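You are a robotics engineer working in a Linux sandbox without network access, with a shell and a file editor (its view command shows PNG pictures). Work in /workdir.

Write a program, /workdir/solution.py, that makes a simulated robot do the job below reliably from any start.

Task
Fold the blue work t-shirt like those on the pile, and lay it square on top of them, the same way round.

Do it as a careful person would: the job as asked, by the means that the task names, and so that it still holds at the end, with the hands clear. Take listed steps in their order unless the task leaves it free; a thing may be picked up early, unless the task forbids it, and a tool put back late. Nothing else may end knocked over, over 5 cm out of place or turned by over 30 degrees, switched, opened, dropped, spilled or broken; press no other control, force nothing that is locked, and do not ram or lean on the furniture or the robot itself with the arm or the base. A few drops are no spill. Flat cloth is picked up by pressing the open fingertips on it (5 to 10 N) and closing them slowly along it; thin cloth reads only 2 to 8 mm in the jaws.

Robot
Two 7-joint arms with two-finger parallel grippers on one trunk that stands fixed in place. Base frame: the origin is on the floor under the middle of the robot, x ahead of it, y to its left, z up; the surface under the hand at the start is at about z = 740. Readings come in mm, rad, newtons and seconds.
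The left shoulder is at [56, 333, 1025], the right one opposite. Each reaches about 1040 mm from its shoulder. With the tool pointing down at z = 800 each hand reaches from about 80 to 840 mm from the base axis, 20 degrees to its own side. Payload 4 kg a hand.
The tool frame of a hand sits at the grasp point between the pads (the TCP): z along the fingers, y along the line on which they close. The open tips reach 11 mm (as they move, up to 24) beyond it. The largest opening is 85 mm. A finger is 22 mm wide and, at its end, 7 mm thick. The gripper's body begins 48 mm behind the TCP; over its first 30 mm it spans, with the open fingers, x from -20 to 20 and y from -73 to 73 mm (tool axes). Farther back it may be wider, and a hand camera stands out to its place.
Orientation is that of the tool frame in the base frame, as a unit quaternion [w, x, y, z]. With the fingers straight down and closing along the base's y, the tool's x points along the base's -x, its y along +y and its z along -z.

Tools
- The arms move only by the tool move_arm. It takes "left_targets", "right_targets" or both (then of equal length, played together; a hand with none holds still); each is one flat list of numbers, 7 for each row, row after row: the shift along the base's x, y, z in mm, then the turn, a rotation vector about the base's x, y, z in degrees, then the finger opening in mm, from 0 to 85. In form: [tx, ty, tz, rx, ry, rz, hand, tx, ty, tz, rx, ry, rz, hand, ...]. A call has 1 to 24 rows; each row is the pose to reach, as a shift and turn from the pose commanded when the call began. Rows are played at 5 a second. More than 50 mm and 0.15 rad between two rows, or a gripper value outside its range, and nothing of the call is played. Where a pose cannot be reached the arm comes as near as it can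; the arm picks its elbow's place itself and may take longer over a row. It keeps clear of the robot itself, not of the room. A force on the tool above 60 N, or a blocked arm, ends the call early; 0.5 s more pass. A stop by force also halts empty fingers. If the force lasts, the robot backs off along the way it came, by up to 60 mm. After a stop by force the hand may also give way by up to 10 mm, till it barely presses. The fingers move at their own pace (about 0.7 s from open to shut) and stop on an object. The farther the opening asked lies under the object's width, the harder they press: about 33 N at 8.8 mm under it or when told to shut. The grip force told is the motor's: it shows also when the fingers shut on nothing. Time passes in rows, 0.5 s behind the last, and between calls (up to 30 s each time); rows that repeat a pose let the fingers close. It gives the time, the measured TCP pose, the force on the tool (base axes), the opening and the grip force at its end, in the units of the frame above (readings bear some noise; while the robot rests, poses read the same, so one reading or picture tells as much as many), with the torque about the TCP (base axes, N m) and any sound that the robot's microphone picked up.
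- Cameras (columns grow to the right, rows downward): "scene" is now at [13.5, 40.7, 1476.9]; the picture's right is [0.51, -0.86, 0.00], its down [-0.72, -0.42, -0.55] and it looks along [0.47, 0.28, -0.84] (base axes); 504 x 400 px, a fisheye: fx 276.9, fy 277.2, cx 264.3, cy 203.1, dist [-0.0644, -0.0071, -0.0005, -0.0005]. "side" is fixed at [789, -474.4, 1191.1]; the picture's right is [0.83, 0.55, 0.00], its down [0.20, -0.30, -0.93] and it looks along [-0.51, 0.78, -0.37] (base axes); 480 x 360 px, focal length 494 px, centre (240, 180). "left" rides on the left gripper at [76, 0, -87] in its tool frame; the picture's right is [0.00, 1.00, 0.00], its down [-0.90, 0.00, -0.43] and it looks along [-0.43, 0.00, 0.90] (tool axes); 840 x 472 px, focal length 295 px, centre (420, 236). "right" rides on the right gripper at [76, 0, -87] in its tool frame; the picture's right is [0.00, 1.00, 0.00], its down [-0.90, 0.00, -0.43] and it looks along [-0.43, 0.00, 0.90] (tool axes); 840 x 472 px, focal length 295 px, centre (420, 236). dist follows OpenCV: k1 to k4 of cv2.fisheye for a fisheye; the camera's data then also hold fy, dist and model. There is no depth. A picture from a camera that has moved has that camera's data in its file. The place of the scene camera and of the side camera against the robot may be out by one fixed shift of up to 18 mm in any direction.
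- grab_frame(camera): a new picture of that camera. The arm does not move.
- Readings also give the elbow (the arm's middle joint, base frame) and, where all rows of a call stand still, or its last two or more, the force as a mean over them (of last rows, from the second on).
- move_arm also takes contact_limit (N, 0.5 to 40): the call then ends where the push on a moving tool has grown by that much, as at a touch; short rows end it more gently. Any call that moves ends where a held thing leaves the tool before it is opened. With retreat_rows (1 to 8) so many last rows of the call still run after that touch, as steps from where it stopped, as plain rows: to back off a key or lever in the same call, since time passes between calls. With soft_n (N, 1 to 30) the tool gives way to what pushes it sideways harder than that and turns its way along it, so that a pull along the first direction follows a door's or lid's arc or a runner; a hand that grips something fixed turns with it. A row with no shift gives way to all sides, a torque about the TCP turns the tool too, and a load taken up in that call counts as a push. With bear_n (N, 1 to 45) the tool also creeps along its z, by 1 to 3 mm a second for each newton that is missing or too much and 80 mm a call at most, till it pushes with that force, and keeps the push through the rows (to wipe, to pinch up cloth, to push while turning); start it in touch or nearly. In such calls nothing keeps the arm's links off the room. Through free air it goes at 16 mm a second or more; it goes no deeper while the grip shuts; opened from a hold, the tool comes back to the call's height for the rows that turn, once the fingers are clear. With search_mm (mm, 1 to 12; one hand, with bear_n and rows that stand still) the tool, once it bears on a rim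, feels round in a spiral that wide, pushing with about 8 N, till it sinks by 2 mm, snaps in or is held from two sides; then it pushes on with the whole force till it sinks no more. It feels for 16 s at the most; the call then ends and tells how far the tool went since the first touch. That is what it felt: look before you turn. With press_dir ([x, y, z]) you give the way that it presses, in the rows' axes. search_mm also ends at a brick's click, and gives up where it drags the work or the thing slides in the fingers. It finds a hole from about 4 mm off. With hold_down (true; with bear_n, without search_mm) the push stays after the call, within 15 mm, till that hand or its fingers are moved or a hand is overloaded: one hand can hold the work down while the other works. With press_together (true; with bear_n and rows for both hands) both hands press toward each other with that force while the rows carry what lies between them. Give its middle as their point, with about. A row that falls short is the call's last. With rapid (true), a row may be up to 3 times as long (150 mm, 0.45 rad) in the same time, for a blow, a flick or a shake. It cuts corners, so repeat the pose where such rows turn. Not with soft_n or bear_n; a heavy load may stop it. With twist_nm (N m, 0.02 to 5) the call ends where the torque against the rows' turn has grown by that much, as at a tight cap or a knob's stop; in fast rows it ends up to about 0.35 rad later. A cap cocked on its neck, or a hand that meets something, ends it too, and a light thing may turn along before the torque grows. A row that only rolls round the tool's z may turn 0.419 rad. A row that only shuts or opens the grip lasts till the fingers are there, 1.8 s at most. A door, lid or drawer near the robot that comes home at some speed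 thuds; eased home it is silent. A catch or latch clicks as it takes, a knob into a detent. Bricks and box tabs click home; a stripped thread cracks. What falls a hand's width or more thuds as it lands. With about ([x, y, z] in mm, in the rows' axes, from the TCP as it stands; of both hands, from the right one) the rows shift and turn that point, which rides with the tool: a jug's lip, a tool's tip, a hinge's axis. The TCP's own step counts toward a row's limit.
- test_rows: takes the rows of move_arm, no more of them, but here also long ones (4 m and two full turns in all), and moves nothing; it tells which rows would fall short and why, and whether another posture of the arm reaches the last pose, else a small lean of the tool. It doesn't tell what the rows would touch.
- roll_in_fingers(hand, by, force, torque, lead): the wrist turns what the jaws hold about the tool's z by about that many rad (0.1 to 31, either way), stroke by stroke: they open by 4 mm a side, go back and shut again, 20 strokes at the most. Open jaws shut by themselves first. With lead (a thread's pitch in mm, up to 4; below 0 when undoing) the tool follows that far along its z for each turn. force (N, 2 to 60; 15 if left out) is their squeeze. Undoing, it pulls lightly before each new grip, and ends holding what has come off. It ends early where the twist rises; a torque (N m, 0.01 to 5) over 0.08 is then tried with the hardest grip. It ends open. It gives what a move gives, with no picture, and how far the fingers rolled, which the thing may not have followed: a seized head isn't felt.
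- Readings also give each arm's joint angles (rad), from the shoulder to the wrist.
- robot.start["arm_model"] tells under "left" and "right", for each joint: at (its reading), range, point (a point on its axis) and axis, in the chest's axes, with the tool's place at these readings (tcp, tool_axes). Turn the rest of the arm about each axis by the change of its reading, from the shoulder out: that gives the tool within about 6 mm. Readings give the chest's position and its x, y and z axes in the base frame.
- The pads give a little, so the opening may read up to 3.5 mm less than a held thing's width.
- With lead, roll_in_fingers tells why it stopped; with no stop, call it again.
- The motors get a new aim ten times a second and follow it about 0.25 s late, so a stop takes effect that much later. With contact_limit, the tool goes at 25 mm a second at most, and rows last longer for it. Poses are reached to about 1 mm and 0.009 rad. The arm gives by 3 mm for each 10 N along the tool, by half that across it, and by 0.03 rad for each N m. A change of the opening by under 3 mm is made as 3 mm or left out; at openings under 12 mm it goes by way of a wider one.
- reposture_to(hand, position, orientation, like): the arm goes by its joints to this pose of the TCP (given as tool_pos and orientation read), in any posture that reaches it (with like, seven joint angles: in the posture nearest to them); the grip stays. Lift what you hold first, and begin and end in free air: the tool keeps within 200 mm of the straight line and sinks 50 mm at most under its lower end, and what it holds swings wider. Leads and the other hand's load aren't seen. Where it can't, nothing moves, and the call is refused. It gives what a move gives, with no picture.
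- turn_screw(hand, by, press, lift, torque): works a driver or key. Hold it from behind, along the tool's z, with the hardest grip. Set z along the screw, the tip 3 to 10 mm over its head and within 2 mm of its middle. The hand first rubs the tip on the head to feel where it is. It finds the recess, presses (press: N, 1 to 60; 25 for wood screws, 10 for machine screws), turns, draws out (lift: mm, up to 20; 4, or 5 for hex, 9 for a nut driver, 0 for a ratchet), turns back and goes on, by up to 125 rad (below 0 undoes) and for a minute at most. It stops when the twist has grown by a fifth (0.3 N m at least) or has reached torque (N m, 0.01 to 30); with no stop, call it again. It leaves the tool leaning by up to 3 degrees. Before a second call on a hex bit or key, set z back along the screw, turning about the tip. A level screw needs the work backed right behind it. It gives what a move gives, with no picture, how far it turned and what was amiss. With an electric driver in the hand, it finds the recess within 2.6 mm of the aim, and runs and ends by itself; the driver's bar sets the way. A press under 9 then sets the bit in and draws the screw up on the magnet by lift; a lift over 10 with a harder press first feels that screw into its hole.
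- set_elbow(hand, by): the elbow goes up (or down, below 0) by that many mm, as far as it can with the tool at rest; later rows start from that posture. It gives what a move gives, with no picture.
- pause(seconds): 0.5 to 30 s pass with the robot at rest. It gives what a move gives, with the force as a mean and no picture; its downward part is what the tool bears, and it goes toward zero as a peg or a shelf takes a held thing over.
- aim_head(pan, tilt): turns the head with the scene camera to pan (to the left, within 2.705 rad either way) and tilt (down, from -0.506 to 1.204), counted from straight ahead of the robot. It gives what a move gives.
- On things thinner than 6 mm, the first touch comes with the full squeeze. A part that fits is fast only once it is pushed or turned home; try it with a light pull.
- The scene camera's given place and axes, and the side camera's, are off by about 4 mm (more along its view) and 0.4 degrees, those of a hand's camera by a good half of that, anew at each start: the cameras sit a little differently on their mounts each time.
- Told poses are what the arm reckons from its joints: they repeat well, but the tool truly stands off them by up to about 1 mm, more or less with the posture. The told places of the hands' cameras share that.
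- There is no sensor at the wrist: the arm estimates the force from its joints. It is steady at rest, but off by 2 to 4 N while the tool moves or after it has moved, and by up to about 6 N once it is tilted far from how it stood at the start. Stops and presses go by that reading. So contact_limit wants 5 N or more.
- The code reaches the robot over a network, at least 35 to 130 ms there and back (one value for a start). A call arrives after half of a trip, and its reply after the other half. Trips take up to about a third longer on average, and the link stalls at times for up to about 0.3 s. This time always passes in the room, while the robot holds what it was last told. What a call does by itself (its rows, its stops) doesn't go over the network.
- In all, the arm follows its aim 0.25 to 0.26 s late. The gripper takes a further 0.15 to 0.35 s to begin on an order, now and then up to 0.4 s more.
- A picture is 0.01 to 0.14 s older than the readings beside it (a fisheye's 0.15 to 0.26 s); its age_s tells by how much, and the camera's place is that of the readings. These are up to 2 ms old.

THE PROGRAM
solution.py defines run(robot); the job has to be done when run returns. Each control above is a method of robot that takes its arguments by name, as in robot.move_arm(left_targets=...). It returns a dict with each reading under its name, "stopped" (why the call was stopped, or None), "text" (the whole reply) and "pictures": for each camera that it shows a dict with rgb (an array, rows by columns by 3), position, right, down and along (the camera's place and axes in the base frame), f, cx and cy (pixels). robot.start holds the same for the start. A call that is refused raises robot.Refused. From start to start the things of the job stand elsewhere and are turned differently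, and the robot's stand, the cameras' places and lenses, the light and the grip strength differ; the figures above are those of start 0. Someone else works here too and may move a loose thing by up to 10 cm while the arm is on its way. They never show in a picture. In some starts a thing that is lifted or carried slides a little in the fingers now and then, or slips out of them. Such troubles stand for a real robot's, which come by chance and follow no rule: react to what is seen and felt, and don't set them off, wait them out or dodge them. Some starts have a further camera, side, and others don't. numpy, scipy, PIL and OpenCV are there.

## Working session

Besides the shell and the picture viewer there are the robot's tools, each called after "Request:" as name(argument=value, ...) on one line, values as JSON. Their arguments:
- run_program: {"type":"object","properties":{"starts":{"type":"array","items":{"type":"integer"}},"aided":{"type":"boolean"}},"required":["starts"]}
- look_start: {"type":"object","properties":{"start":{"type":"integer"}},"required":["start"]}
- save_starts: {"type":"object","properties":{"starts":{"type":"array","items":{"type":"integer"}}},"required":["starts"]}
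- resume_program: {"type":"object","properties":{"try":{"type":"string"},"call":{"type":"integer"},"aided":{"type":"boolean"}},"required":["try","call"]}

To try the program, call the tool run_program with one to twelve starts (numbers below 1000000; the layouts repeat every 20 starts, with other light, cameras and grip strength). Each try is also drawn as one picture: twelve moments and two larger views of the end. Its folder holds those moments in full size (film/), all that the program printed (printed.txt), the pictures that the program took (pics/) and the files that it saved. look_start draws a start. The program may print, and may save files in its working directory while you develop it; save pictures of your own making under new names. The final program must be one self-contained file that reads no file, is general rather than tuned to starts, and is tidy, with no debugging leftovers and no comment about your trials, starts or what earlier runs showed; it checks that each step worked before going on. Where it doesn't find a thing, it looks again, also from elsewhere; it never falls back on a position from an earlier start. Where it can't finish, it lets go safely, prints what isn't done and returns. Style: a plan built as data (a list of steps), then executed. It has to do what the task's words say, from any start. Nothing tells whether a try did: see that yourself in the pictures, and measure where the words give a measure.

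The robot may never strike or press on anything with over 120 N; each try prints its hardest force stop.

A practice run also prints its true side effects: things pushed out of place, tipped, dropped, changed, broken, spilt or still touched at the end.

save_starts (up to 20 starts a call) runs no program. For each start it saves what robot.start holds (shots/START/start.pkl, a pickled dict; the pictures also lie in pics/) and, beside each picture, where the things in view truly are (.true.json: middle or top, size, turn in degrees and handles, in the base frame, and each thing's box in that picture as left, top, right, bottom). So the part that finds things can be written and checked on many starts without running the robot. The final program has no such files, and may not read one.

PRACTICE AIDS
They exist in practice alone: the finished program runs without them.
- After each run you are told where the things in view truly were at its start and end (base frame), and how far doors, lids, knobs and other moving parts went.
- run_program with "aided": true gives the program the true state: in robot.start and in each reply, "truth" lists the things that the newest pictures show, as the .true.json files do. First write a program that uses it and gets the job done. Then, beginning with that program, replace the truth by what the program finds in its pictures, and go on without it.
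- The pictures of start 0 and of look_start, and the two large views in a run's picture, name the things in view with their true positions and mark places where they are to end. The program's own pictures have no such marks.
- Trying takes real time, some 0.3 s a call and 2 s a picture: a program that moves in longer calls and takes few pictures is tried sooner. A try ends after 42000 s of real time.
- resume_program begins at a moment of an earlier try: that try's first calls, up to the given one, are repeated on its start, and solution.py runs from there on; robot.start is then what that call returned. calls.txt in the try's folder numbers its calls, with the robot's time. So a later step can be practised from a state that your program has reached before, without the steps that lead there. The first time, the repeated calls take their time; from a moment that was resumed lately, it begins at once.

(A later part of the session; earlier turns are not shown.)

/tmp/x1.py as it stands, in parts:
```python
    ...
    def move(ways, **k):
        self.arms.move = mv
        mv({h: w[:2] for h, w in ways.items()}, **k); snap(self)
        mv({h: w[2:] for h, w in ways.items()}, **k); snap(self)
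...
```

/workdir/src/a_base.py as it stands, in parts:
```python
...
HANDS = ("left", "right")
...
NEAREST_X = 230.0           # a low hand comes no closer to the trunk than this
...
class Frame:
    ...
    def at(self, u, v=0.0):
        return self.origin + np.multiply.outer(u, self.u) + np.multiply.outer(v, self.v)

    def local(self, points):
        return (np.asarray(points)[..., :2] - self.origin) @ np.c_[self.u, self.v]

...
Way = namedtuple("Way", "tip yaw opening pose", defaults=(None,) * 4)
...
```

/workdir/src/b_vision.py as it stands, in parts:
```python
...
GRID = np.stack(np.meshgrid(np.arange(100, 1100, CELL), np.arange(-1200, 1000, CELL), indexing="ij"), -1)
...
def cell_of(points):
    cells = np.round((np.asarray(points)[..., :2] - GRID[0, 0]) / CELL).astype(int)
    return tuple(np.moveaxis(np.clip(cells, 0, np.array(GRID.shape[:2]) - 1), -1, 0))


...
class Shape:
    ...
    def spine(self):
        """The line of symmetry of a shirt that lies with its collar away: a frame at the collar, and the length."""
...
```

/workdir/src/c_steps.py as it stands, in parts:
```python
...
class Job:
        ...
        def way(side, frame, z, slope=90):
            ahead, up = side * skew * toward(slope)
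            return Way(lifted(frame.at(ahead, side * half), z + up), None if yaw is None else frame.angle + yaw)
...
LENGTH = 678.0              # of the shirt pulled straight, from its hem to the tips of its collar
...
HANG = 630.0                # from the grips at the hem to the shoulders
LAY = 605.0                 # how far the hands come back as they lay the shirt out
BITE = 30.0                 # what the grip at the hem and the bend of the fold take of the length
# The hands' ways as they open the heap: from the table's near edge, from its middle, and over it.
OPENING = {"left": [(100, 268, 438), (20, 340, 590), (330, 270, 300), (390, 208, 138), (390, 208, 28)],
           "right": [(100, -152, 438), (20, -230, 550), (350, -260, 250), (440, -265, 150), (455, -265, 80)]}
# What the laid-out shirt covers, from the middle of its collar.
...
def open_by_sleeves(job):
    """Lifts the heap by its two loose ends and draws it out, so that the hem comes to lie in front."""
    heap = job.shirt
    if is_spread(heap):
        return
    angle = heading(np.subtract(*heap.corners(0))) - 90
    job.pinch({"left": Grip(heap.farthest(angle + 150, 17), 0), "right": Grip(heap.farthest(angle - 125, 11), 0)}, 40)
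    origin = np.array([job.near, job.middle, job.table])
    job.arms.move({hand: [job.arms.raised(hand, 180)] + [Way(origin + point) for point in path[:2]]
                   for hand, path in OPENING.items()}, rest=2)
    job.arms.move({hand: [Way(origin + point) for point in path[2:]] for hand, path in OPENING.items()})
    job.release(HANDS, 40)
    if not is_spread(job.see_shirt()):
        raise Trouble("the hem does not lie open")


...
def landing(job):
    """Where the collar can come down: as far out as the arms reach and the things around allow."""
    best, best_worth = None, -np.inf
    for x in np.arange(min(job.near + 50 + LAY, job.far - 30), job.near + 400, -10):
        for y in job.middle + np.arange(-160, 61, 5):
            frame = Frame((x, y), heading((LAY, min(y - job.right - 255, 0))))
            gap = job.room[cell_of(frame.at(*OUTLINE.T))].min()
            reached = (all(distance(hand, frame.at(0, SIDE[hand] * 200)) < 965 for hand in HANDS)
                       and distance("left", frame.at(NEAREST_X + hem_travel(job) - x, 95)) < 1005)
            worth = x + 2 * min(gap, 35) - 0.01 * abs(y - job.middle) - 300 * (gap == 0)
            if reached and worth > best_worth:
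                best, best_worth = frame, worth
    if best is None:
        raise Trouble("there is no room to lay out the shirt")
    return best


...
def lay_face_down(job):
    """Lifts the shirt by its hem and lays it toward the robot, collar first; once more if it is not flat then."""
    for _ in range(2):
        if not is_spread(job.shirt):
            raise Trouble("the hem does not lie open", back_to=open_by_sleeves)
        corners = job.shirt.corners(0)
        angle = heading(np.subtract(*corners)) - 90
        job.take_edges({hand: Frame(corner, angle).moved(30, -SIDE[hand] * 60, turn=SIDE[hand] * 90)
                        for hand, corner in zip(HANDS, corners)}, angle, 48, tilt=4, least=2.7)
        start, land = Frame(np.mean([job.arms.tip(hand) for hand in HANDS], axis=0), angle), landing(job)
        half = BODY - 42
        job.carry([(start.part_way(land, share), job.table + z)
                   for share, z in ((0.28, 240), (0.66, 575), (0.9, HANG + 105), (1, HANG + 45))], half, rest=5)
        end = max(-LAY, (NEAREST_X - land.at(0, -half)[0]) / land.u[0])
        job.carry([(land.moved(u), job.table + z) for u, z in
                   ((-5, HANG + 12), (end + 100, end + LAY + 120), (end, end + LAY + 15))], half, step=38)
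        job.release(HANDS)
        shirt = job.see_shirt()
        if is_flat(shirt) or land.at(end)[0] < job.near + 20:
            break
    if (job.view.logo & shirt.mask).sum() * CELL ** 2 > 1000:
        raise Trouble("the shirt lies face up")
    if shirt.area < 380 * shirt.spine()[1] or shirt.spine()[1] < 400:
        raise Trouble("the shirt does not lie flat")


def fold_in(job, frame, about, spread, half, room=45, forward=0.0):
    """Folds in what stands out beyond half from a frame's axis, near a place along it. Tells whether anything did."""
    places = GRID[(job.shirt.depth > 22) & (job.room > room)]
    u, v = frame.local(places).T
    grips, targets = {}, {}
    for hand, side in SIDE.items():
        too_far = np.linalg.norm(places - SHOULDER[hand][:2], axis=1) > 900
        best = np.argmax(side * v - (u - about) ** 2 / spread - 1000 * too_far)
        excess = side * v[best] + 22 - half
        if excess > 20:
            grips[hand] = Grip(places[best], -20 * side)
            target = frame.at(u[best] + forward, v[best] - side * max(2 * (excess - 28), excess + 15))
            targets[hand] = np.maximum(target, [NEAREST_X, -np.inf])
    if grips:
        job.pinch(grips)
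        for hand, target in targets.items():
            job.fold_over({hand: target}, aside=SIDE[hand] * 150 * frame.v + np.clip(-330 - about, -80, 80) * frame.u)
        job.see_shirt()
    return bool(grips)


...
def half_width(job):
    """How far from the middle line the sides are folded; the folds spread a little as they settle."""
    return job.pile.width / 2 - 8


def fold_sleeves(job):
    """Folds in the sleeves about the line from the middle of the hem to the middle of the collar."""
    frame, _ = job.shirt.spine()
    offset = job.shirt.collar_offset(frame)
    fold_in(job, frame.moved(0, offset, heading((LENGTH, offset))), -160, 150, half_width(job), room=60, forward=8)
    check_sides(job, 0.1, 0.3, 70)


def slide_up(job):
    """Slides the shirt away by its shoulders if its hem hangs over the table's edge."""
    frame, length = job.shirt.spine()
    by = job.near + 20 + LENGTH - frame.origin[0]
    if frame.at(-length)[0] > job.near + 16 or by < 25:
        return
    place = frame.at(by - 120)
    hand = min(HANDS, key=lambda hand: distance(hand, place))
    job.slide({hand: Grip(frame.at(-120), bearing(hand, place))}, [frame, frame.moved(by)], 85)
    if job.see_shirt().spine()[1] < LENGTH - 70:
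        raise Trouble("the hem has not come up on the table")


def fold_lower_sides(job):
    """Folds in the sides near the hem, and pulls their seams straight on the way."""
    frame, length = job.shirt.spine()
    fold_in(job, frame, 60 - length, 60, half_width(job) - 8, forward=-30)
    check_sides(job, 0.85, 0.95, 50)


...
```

View /workdir/v/m.png

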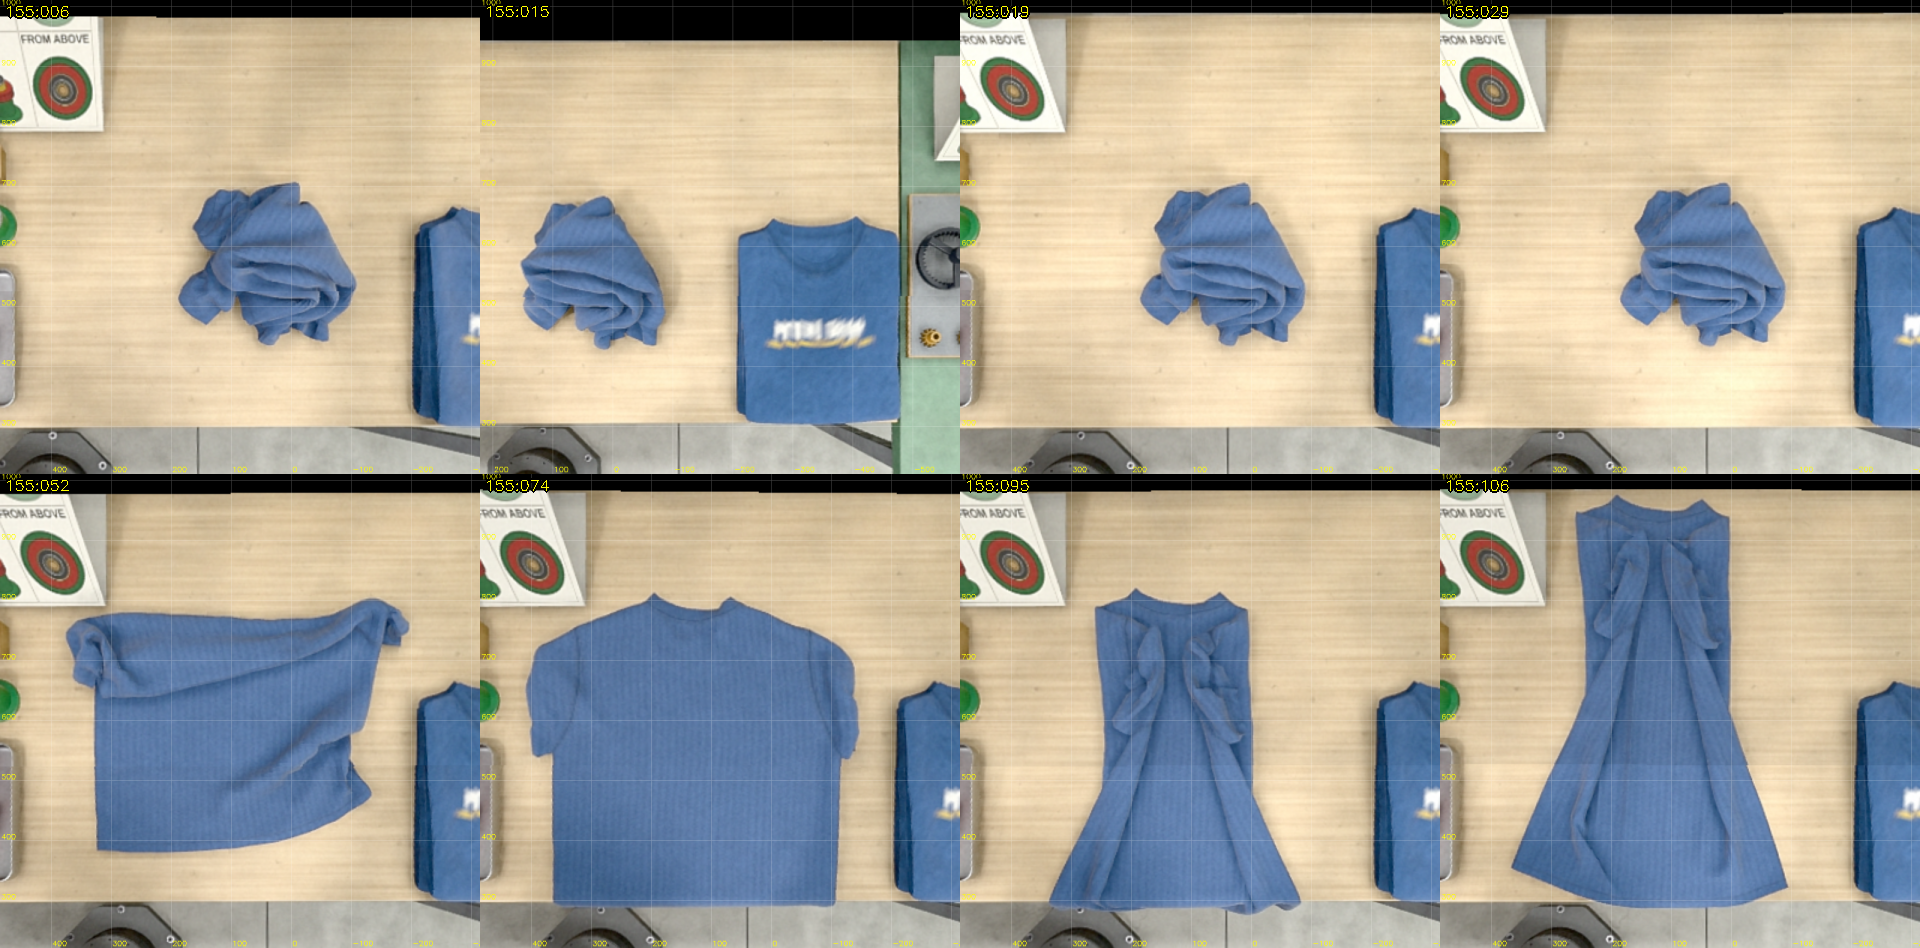

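```bash
cd /workdir && for f in a_base b_vision c_steps; do cp src/$f.py old/${f}_035.py; done && python3 - <<'X'
p='src/c_steps.py'; s=open(p).read()
def rep(a,b):
    global s
    assert s.count(a)==1,(s.count(a),a); s=s.replace(a,b)
rep("LAY = 605.0 ","LAY = 630.0 ")
rep('''OPENING = {"left": [(100, 268, 438), (20, 340, 590), (330, 270, 300), (390, 208, 138), (390, 208, 28)],
           "right": [(100, -152, 438), (20, -230, 550), (350, -260, 250), (440, -265, 150), (455, -265, 80)]}''',
'''OPENING = {"left": [(100, 240, 438), (20, 298, 590), (50, 298, 515), (330, 290, 350), (390, 222, 138), (390, 222, 28)],
           "right": [(100, -180, 438), (20, -272, 550), (50, -267, 475), (335, -228, 305), (435, -238, 160), (450, -238, 80)]}''')
rep('''                   for hand, path in OPENING.items()}, rest=2)
    job.arms.move({hand: [Way(origin + point) for point in path[2:]] for hand, path in OPENING.items()})''',
'''                   for hand, path in OPENING.items()}, rest=8)
    job.arms.move({hand: [Way(origin + point) for point in path[2:]] for hand, path in OPENING.items()}, step=32)''')
rep('''    """Where the collar can come down: as far out as the arms reach and the things around allow."""
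    best, best_worth = None, -np.inf
    for x in np.arange(min(job.near + 50 + LAY, job.far - 30), job.near + 400, -10):
''','''    """Where the collar can come down, within reach and clear of the things around.

    If the hands can come back past the table's edge, the hem is to hang over it and draw the shirt smooth.
    """
    wanted = job.near + 490 if job.near > NEAREST_X + 10 else job.far - 20
    best, best_worth = None, -np.inf
    for x in np.arange(job.far - 20, job.near + 480, -10):
''')
rep("worth = x + 2 * min(gap, 35) - 0.01 * abs(y - job.middle) - 300 * (gap == 0)",
    "worth = 2 * min(gap, 45) - abs(x - wanted) - 0.01 * abs(y - job.middle) - 300 * (gap == 0)")
rep("((-5, HANG + 12), (end + 100, end + LAY + 120), (end, end + LAY + 15))], half, step=38)",
    "((-5, HANG + 12), (end + 100, end + LAY + 115), (end, end + LAY + 15), (end, 15))], half, step=38)")
rep('''def fold_in(job, frame, about, spread, half, room=45, forward=0.0):
    """Folds in what stands out beyond half from a frame's axis, near a place along it. Tells whether anything did."""
    places = GRID[(job.shirt.depth > 22) & (job.room > room)]
''','''def fold_in(job, frame, about, spread, half, forward=None):
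    """Folds in what stands out beyond half from a frame's axis, near a place along it. Tells whether anything did.

    Forward tells for each hand how far its piece is to go toward the collar on the way.
    """
    places = GRID[(job.shirt.depth > 22) & (job.room > 36)]
''')
rep('''        best = np.argmax(side * v - (u - about) ** 2 / spread - 1000 * too_far)
''','''        cramped = (job.room[cell_of(places + [-18, 64 * side])] < 8) & (side > 0)       # the pile on the right is low
        best = np.argmax(side * v - (u - about) ** 2 / spread - 1000 * (too_far | cramped))
''')
rep("target = frame.at(u[best] + forward, v[best]","target = frame.at(u[best] + (forward[hand] if forward else 0), v[best]")
rep("-160, 150, half_width(job), room=60, forward=8)","-160, 150, half_width(job), dict.fromkeys(HANDS, 8))")
rep('''    by = job.near + 20 + LENGTH - frame.origin[0]
    if frame.at(-length)[0] > job.near + 16 or by < 25:
        return
''','''    if frame.at(-length)[0] > job.near + 12:
        return
    by = max(job.near + 24 + LENGTH - frame.origin[0], 15)
''')
rep('''    """Folds in the sides near the hem, and pulls their seams straight on the way."""
    frame, length = job.shirt.spine()
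    fold_in(job, frame, 60 - length, 60, half_width(job) - 8, forward=-30)
''','''    """Folds in the sides near the hem, so that their corners come to lie on it."""
    frame, length = job.shirt.spine()
    corners = frame.local(job.shirt.corners(frame.angle))[:, 0]
    fold_in(job, frame, 55 - length, 60, half_width(job) - 8, dict(zip(HANDS, np.clip(-length - corners, -35, 10))))
''')
open(p,'w').write(s)
X
cat > exp/e41.py <<'X'
ALL = [open_by_sleeves, lay_face_down, fold_sleeves, slide_up, fold_lower_sides, draw_in_seams, tuck_in, fold_in_half]
EXP = {k: ALL for k in (4, 5, 19, 0, 2, 10, 9, 14, 18, 3, 6, 1)}
X
python3 dev/exp.py exp/e41.py; python3 dev/dry.py 4 19 18 0 2 10 6 1 2>/dev/null | grep -v "^step"
```

```text
[4, 5, 19, 0, 2, 10, 9, 14, 18, 3, 6, 1]
layout 4
    landing   [970.   9.] -4 627
    stand fold_sleeves left
    close draw_in_seams  103
    close fold_in_half  121
   t 159
done
layout 19
    landing   [930.  19.] -3 615
    stand fold_sleeves left
   t 176
done
layout 18
    landing   [960.  14.] -3 643
    stand fold_sleeves left
   t 176
done
layout 0
    landing   [780. 128.] 0 480
    close fold_in_half  128
   t 170
done
layout 2
    landing   [780. 129.] 0 480
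    close fold_in_half  132
   t 169
done
layout 10
    landing   [780. 129.] 0 480
    close fold_in_half  116
   t 179
done
layout 6
    landing   [780. 129.] 0 480
    stand fold_in_half left
   t 186
done
layout 1
    landing   [780. 128.] 0 480
   t 183
done
```

```bash
cd /workdir && sed -i 's/np.arange(job.far - 20, job.near + 480, -10)/np.arange(job.far - 20, job.near + 484, -10)/' src/c_steps.py && python3 dev/exp.py exp/e41.py && python3 dev/dry.py 4 0 2>/dev/null | grep -v "^step"; python3 dev/grips.py fold_sleeves 6 320 035_128:5 035_139:5 033_138:5 035_150:5 035_147:5 035_143:5; python3 dev/grips.py fold_lower_sides 6 320 035_128:6 035_143:6 035_150:7 035_142:6 035_147:6 035_139:6 033_124:6 033_155:7
```

```text
[4, 5, 19, 0, 2, 10, 9, 14, 18, 3, 6, 1]
layout 4
    landing   [970.   9.] -4 627
    stand fold_sleeves left
    close draw_in_seams  103
    close fold_in_half  121
   t 159
done
layout 0
    landing   [790. 129.] 0 490
    close fold_in_half  126
   t 170
done
035_128 len 660 angle -3.1 off 12.0 [[-189, 233], [-157, -246], [-178, 56], [-154, -6]]
035_139 len 650 angle -0.5 off 16.0 [[-183, 237], [-164, -254], [-171, 57], [-163, 8]]
033_138 len 645 angle -4.9 off 8.0 [[-183, 250], [-162, -264], [-173, 32], [-157, 5]]
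035_150 len 648 angle -3.5 off 0.0 [[-151, 248], [-144, -256], [-143, 23], [-136, -15]]
035_147 len 651 angle -4.4 off 12.0 [[-178, 236], [-161, -252], [-167, 53], [-157, 0]]
035_143 len 650 angle -4.3 off 12.0 [[-183, 244], [-156, -249], [-172, 44], [-152, -4]]
035_128 len 658 angle -1.2 off 32.0 [[-607, 210], [-602, -202], [-633, 45], [-625, -53]]
035_143 len 662 angle -1.2 off -6.0 [[-617, 196], [-609, -199], [-645, 59], [-625, -56]]
035_150 len 657 angle -3.4 off 16.0 [[-602, 185], [-614, -188], [-623, 70], [-624, -67]]
035_142 len 649 angle -10.6 off 28.0 [[-597, 208], [-590, -190], [-631, 47], [-607, -65]]
035_147 len 662 angle 3.4 off -38.0 [[-609, 196], [-608, -195], [-627, 59], [-613, -60]]
035_139 len 649 angle -5.2 off 22.0 [[-585, 165], [-599, -230], [-587, 85], [-634, -25]]
033_124 len 630 angle -8.8 off -18.0 [[-586, 190], [-584, -196], [-594, 65], [-574, -59]]
033_155 len 682 angle -2.3 off 8.0 [[-613, 200], [-627, -205], [-648, 55], [-662, -50]]
```

```bash
cd /workdir && sed -i 's/places + \[-18, 64 \* side\]/places + [-10, 64 * side]/' src/c_steps.py && python3 dev/exp.py exp/e41.py
```

```text
[4, 5, 19, 0, 2, 10, 9, 14, 18, 3, 6, 1]
```

Request:
run_program(starts=[4,5,19,0,2,10], aided=true)

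```text
start 4: the program ran to its end; ended at 239 s after 100 calls; force stops 0; side effects: none; picture: runs/041_start4/film.png
truly, at the start (base frame, mm): blue work t-shirt middle [431.0, -20.0, 777.0], its own corners (two of the hem, then the upper outer ends) [[344.0, -82.0, 742.0], [418.0, 11.0, 742.0], [317.0, 70.0, 741.0], [397.0, -86.0, 741.0]], the middle of its top edge [513.0, 103.0, 742.0], 14% lying open; brush pot middle [536.0, 395.0, 765.0], turned -90.0 degrees; pot brush middle [634.0, 405.0, 802.0], turned -90.0 degrees; folded blue t-shirt middle [381.0, -452.0, 769.0], turned -89.0 degrees; folded blue t-shirt middle [398.0, -447.0, 749.0], turned -91.0 degrees; red towel middle [382.0, 497.0, 767.0], its own corners [[353.0, 518.0, 745.0], [309.0, 395.0, 745.0], [459.0, 453.0, 768.0], [477.0, 615.0, 741.0]], 25% lying open; brush block middle [634.0, 405.0, 753.0], turned -90.0 degrees; pot strainer middle [520.0, 491.0, 760.0], turned -90.0 degrees
truly, at the end (base frame, mm): blue work t-shirt middle [695.0, -88.0, 754.0], its own corners (two of the hem, then the upper outer ends) [[830.0, -138.0, 745.0], [866.0, -24.0, 749.0], [749.0, -25.0, 750.0], [748.0, -148.0, 752.0]], the middle of its top edge [867.0, -101.0, 742.0], 25% lying open; red towel middle [382.0, 497.0, 767.0], its own corners [[353.0, 518.0, 745.0], [309.0, 395.0, 745.0], [459.0, 453.0, 768.0], [477.0, 615.0, 741.0]], 25% lying open; pot funnel middle [520.0, 573.0, 762.0], turned -90.0 degrees; steel tray middle [347.0, 487.0, 752.0], turned -90.0 degrees; pot strainer middle [520.0, 491.0, 760.0], turned -90.0 degrees; pot brush middle [634.0, 405.0, 802.0], turned -90.0 degrees; dust lid middle [608.0, 487.0, 750.0], turned -90.0 degrees;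 brush pot middle [536.0, 395.0, 765.0], turned -90.0 degrees

start 5: the program ran to its end; ended at 201 s after 87 calls; force stops 0; side effects: none; picture: runs/041_start5/film.png
truly, at the start (base frame, mm): blue work t-shirt middle [483.0, 57.0, 777.0], its own corners (two of the hem, then the upper outer ends) [[392.0, 1.0, 742.0], [472.0, 88.0, 742.0], [374.0, 154.0, 741.0], [444.0, -7.0, 741.0]], the middle of its top edge [572.0, 175.0, 742.0], 14% lying open; pot brush middle [634.0, 405.0, 802.0], turned -90.0 degrees; folded blue t-shirt middle [381.0, -452.0, 769.0], turned -89.0 degrees; brush pot middle [536.0, 395.0, 765.0], turned -90.0 degrees; folded blue t-shirt middle [398.0, -447.0, 749.0], turned -91.0 degrees
truly, at the end (base frame, mm): blue work t-shirt middle [689.0, -80.0, 755.0], its own corners (two of the hem, then the upper outer ends) [[835.0, -147.0, 756.0], [843.0, -34.0, 754.0], [730.0, -10.0, 756.0], [727.0, -144.0, 757.0]], the middle of its top edge [860.0, -85.0, 742.0], 25% lying open; red towel middle [382.0, 497.0, 767.0], its own corners [[353.0, 518.0, 745.0], [309.0, 395.0, 745.0], [459.0, 453.0, 768.0], [477.0, 615.0, 741.0]], 25% lying open; pot funnel middle [520.0, 573.0, 762.0], turned -90.0 degrees; steel tray middle [347.0, 487.0, 752.0], turned -90.0 degrees; pot strainer middle [520.0, 491.0, 760.0], turned -90.0 degrees; pot brush middle [634.0, 405.0, 802.0], turned -90.0 degrees; dust lid middle [608.0, 487.0, 750.0], turned -90.0 degrees; brush pot middle [536.0, 395.0, 765.0], turned -90.0 degrees

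start 19: the program ran to its end; ended at 229 s after 93 calls; force stops 0; side effects: none; picture: runs/041_start19/film.png
truly, at the start (base frame, mm): blue work t-shirt middle [469.0, -403.0, 777.0], its own corners (two of the hem, then the upper outer ends) [[364.0, -421.0, 742.0], [470.0, -369.0, 742.0], [403.0, -272.0, 741.0], [409.0, -448.0, 741.0]], the middle of its top edge [595.0, -326.0, 742.0], 14% lying open; pot brush middle [634.0, 55.0, 802.0], turned -90.0 degrees; brush pot middle [536.0, 45.0, 765.0], turned -90.0 degrees; red towel middle [383.0, 147.0, 767.0], its own corners [[353.0, 168.0, 745.0], [309.0, 45.0, 745.0], [459.0, 103.0, 768.0], [477.0, 264.0, 741.0]], 25% lying open; pot strainer middle [520.0, 141.0, 760.0], turned -90.0 degrees; folded blue t-shirt middle [381.0, -802.0, 769.0], turned -89.0 degrees; brush block middle [634.0, 55.0, 753.0], turned -90.0 degrees; folded blue t-shirt middle [398.0, -797.0, 749.0], turned -91.0 degrees; steel tray middle [347.0, 137.0, 752.0], turned -90.0 degrees; dust lid middle [608.0, 137.0, 750.0], turned -90.0 degrees; pot funnel middle [520.0, 223.0, 762.0], turned -90.0 degrees; brush pot leaflet middle [791.0, 72.0, 873.0], turned -90.0 degrees
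truly, at the end (base frame, mm): blue work t-shirt middle [688.0, -405.0, 756.0], its own corners (two of the hem, then the upper outer ends) [[766.0, -500.0, 749.0], [857.0, -364.0, 756.0], [760.0, -349.0, 749.0], [744.0, -454.0, 753.0]], the middle of its top edge [866.0, -414.0, 742.0], 24% lying open

start 0: the program ran to its end; ended at 205 s after 99 calls; force stops 0; side effects: none; picture: runs/041_start0/film.png
truly, at the start (base frame, mm): blue work t-shirt middle [571.0, 43.0, 777.0], its own corners (two of the hem, then the upper outer ends) [[466.0, 22.0, 742.0], [571.0, 77.0, 742.0], [502.0, 172.0, 741.0], [513.0, -3.0, 741.0]], the middle of its top edge [696.0, 124.0, 742.0], 14% lying open; folded blue t-shirt middle [481.0, -352.0, 769.0], turned -89.0 degrees; folded blue t-shirt middle [498.0, -347.0, 749.0], turned -91.0 degrees; red towel middle [482.0, 597.0, 767.0], its own corners [[453.0, 618.0, 745.0], [409.0, 495.0, 745.0], [559.0, 553.0, 768.0], [577.0, 715.0, 741.0]], 25% lying open; brush pot middle [636.0, 495.0, 765.0], turned -90.0 degrees; steel tray middle [447.0, 587.0, 752.0], turned -90.0 degrees
truly, at the end (base frame, mm): blue work t-shirt middle [693.0, 164.0, 754.0], its own corners (two of the hem, then the upper outer ends) [[832.0, 153.0, 744.0], [835.0, 200.0, 752.0], [749.0, 244.0, 749.0], [725.0, 121.0, 751.0]], the middle of its top edge [868.0, 149.0, 742.0], 25% lying open; red towel middle [482.0, 597.0, 767.0], its own corners [[453.0, 618.0, 745.0], [409.0, 495.0, 745.0], [559.0, 553.0, 768.0], [577.0, 715.0, 741.0]], 25% lying open; steel tray middle [447.0, 587.0, 752.0], turned -90.0 degrees; pot funnel middle [620.0, 673.0, 762.0], turned -90.0 degrees; pot strainer middle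 [620.0, 591.0, 760.0], turned -90.0 degrees

start 2: the program ran to its end; ended at 221 s after 99 calls; force stops 0; side effects: none; picture: runs/041_start2/film.png
truly, at the start (base frame, mm): blue work t-shirt middle [539.0, -83.0, 777.0], its own corners (two of the hem, then the upper outer ends) [[453.0, -147.0, 742.0], [525.0, -53.0, 742.0], [421.0, 4.0, 741.0], [506.0, -150.0, 741.0]], the middle of its top edge [617.0, 43.0, 742.0], 14% lying open; pot brush middle [684.0, 355.0, 802.0], turned -90.0 degrees; brush pot middle [586.0, 345.0, 765.0], turned -90.0 degrees; brush block middle [684.0, 355.0, 753.0], turned -90.0 degrees; folded blue t-shirt middle [431.0, -502.0, 769.0], turned -89.0 degrees; pot strainer middle [570.0, 441.0, 760.0], turned -90.0 degrees; red towel middle [432.0, 447.0, 767.0], its own corners [[403.0, 468.0, 745.0], [359.0, 345.0, 745.0], [509.0, 403.0, 768.0], [527.0, 565.0, 741.0]], 25% lying open; folded blue t-shirt middle [448.0, -497.0, 749.0], turned -91.0 degrees; steel tray middle [397.0, 437.0, 752.0], turned -90.0 degrees; dust lid middle [658.0, 437.0, 750.0], turned -90.0 degrees; brush pot leaflet middle [841.0, 372.0, 873.0], turned -90.0 degrees; pot funnel middle [570.0, 523.0, 762.0], turned -90.0 degrees
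truly, at the end (base frame, mm): blue work t-shirt middle [689.0, 18.0, 754.0], its own corners (two of the hem, then the upper outer ends) [[823.0, -10.0, 745.0], [828.0, 81.0, 766.0], [720.0, 124.0, 757.0], [765.0, -17.0, 753.0]], the middle of its top edge [868.0, 21.0, 742.0], 26% lying open; red towel middle [432.0, 447.0, 767.0], its own corners [[403.0, 468.0, 745.0], [359.0, 345.0, 745.0], [509.0, 403.0, 768.0], [527.0, 565.0, 741.0]], 25% lying open; pot funnel middle [570.0, 523.0, 762.0], turned -90.0 degrees; steel tray middle [397.0, 437.0, 752.0], turned -90.0 degrees; pot strainer middle [570.0, 441.0, 760.0], turned -90.0 degrees

start 10: the program ran to its end; ended at 213 s after 99 calls; force stops 0; side effects: none; picture: runs/041_start10/film.png
truly, at the start (base frame, mm): blue work t-shirt middle [555.0, -187.0, 777.0], its own corners (two of the hem, then the upper outer ends) [[448.0, -188.0, 742.0], [561.0, -154.0, 742.0], [511.0, -47.0, 741.0], [489.0, -222.0, 741.0]], the middle of its top edge [692.0, -131.0, 742.0], 14% lying open; folded blue t-shirt middle [481.0, -652.0, 769.0], turned -89.0 degrees; red towel middle [482.0, 297.0, 767.0], its own corners [[453.0, 318.0, 745.0], [409.0, 195.0, 745.0], [559.0, 253.0, 768.0], [577.0, 415.0, 741.0]], 25% lying open; steel tray middle [447.0, 287.0, 752.0], turned -90.0 degrees; folded blue t-shirt middle [498.0, -647.0, 749.0], turned -91.0 degrees; brush pot middle [636.0, 195.0, 765.0], turned -90.0 degrees
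truly, at the end (base frame, mm): blue work t-shirt middle [682.0, -178.0, 755.0], its own corners (two of the hem, then the upper outer ends) [[840.0, -203.0, 746.0], [838.0, -105.0, 762.0], [714.0, -115.0, 750.0], [685.0, -279.0, 761.0]], the middle of its top edge [857.0, -157.0, 742.0], 25% lying open
```

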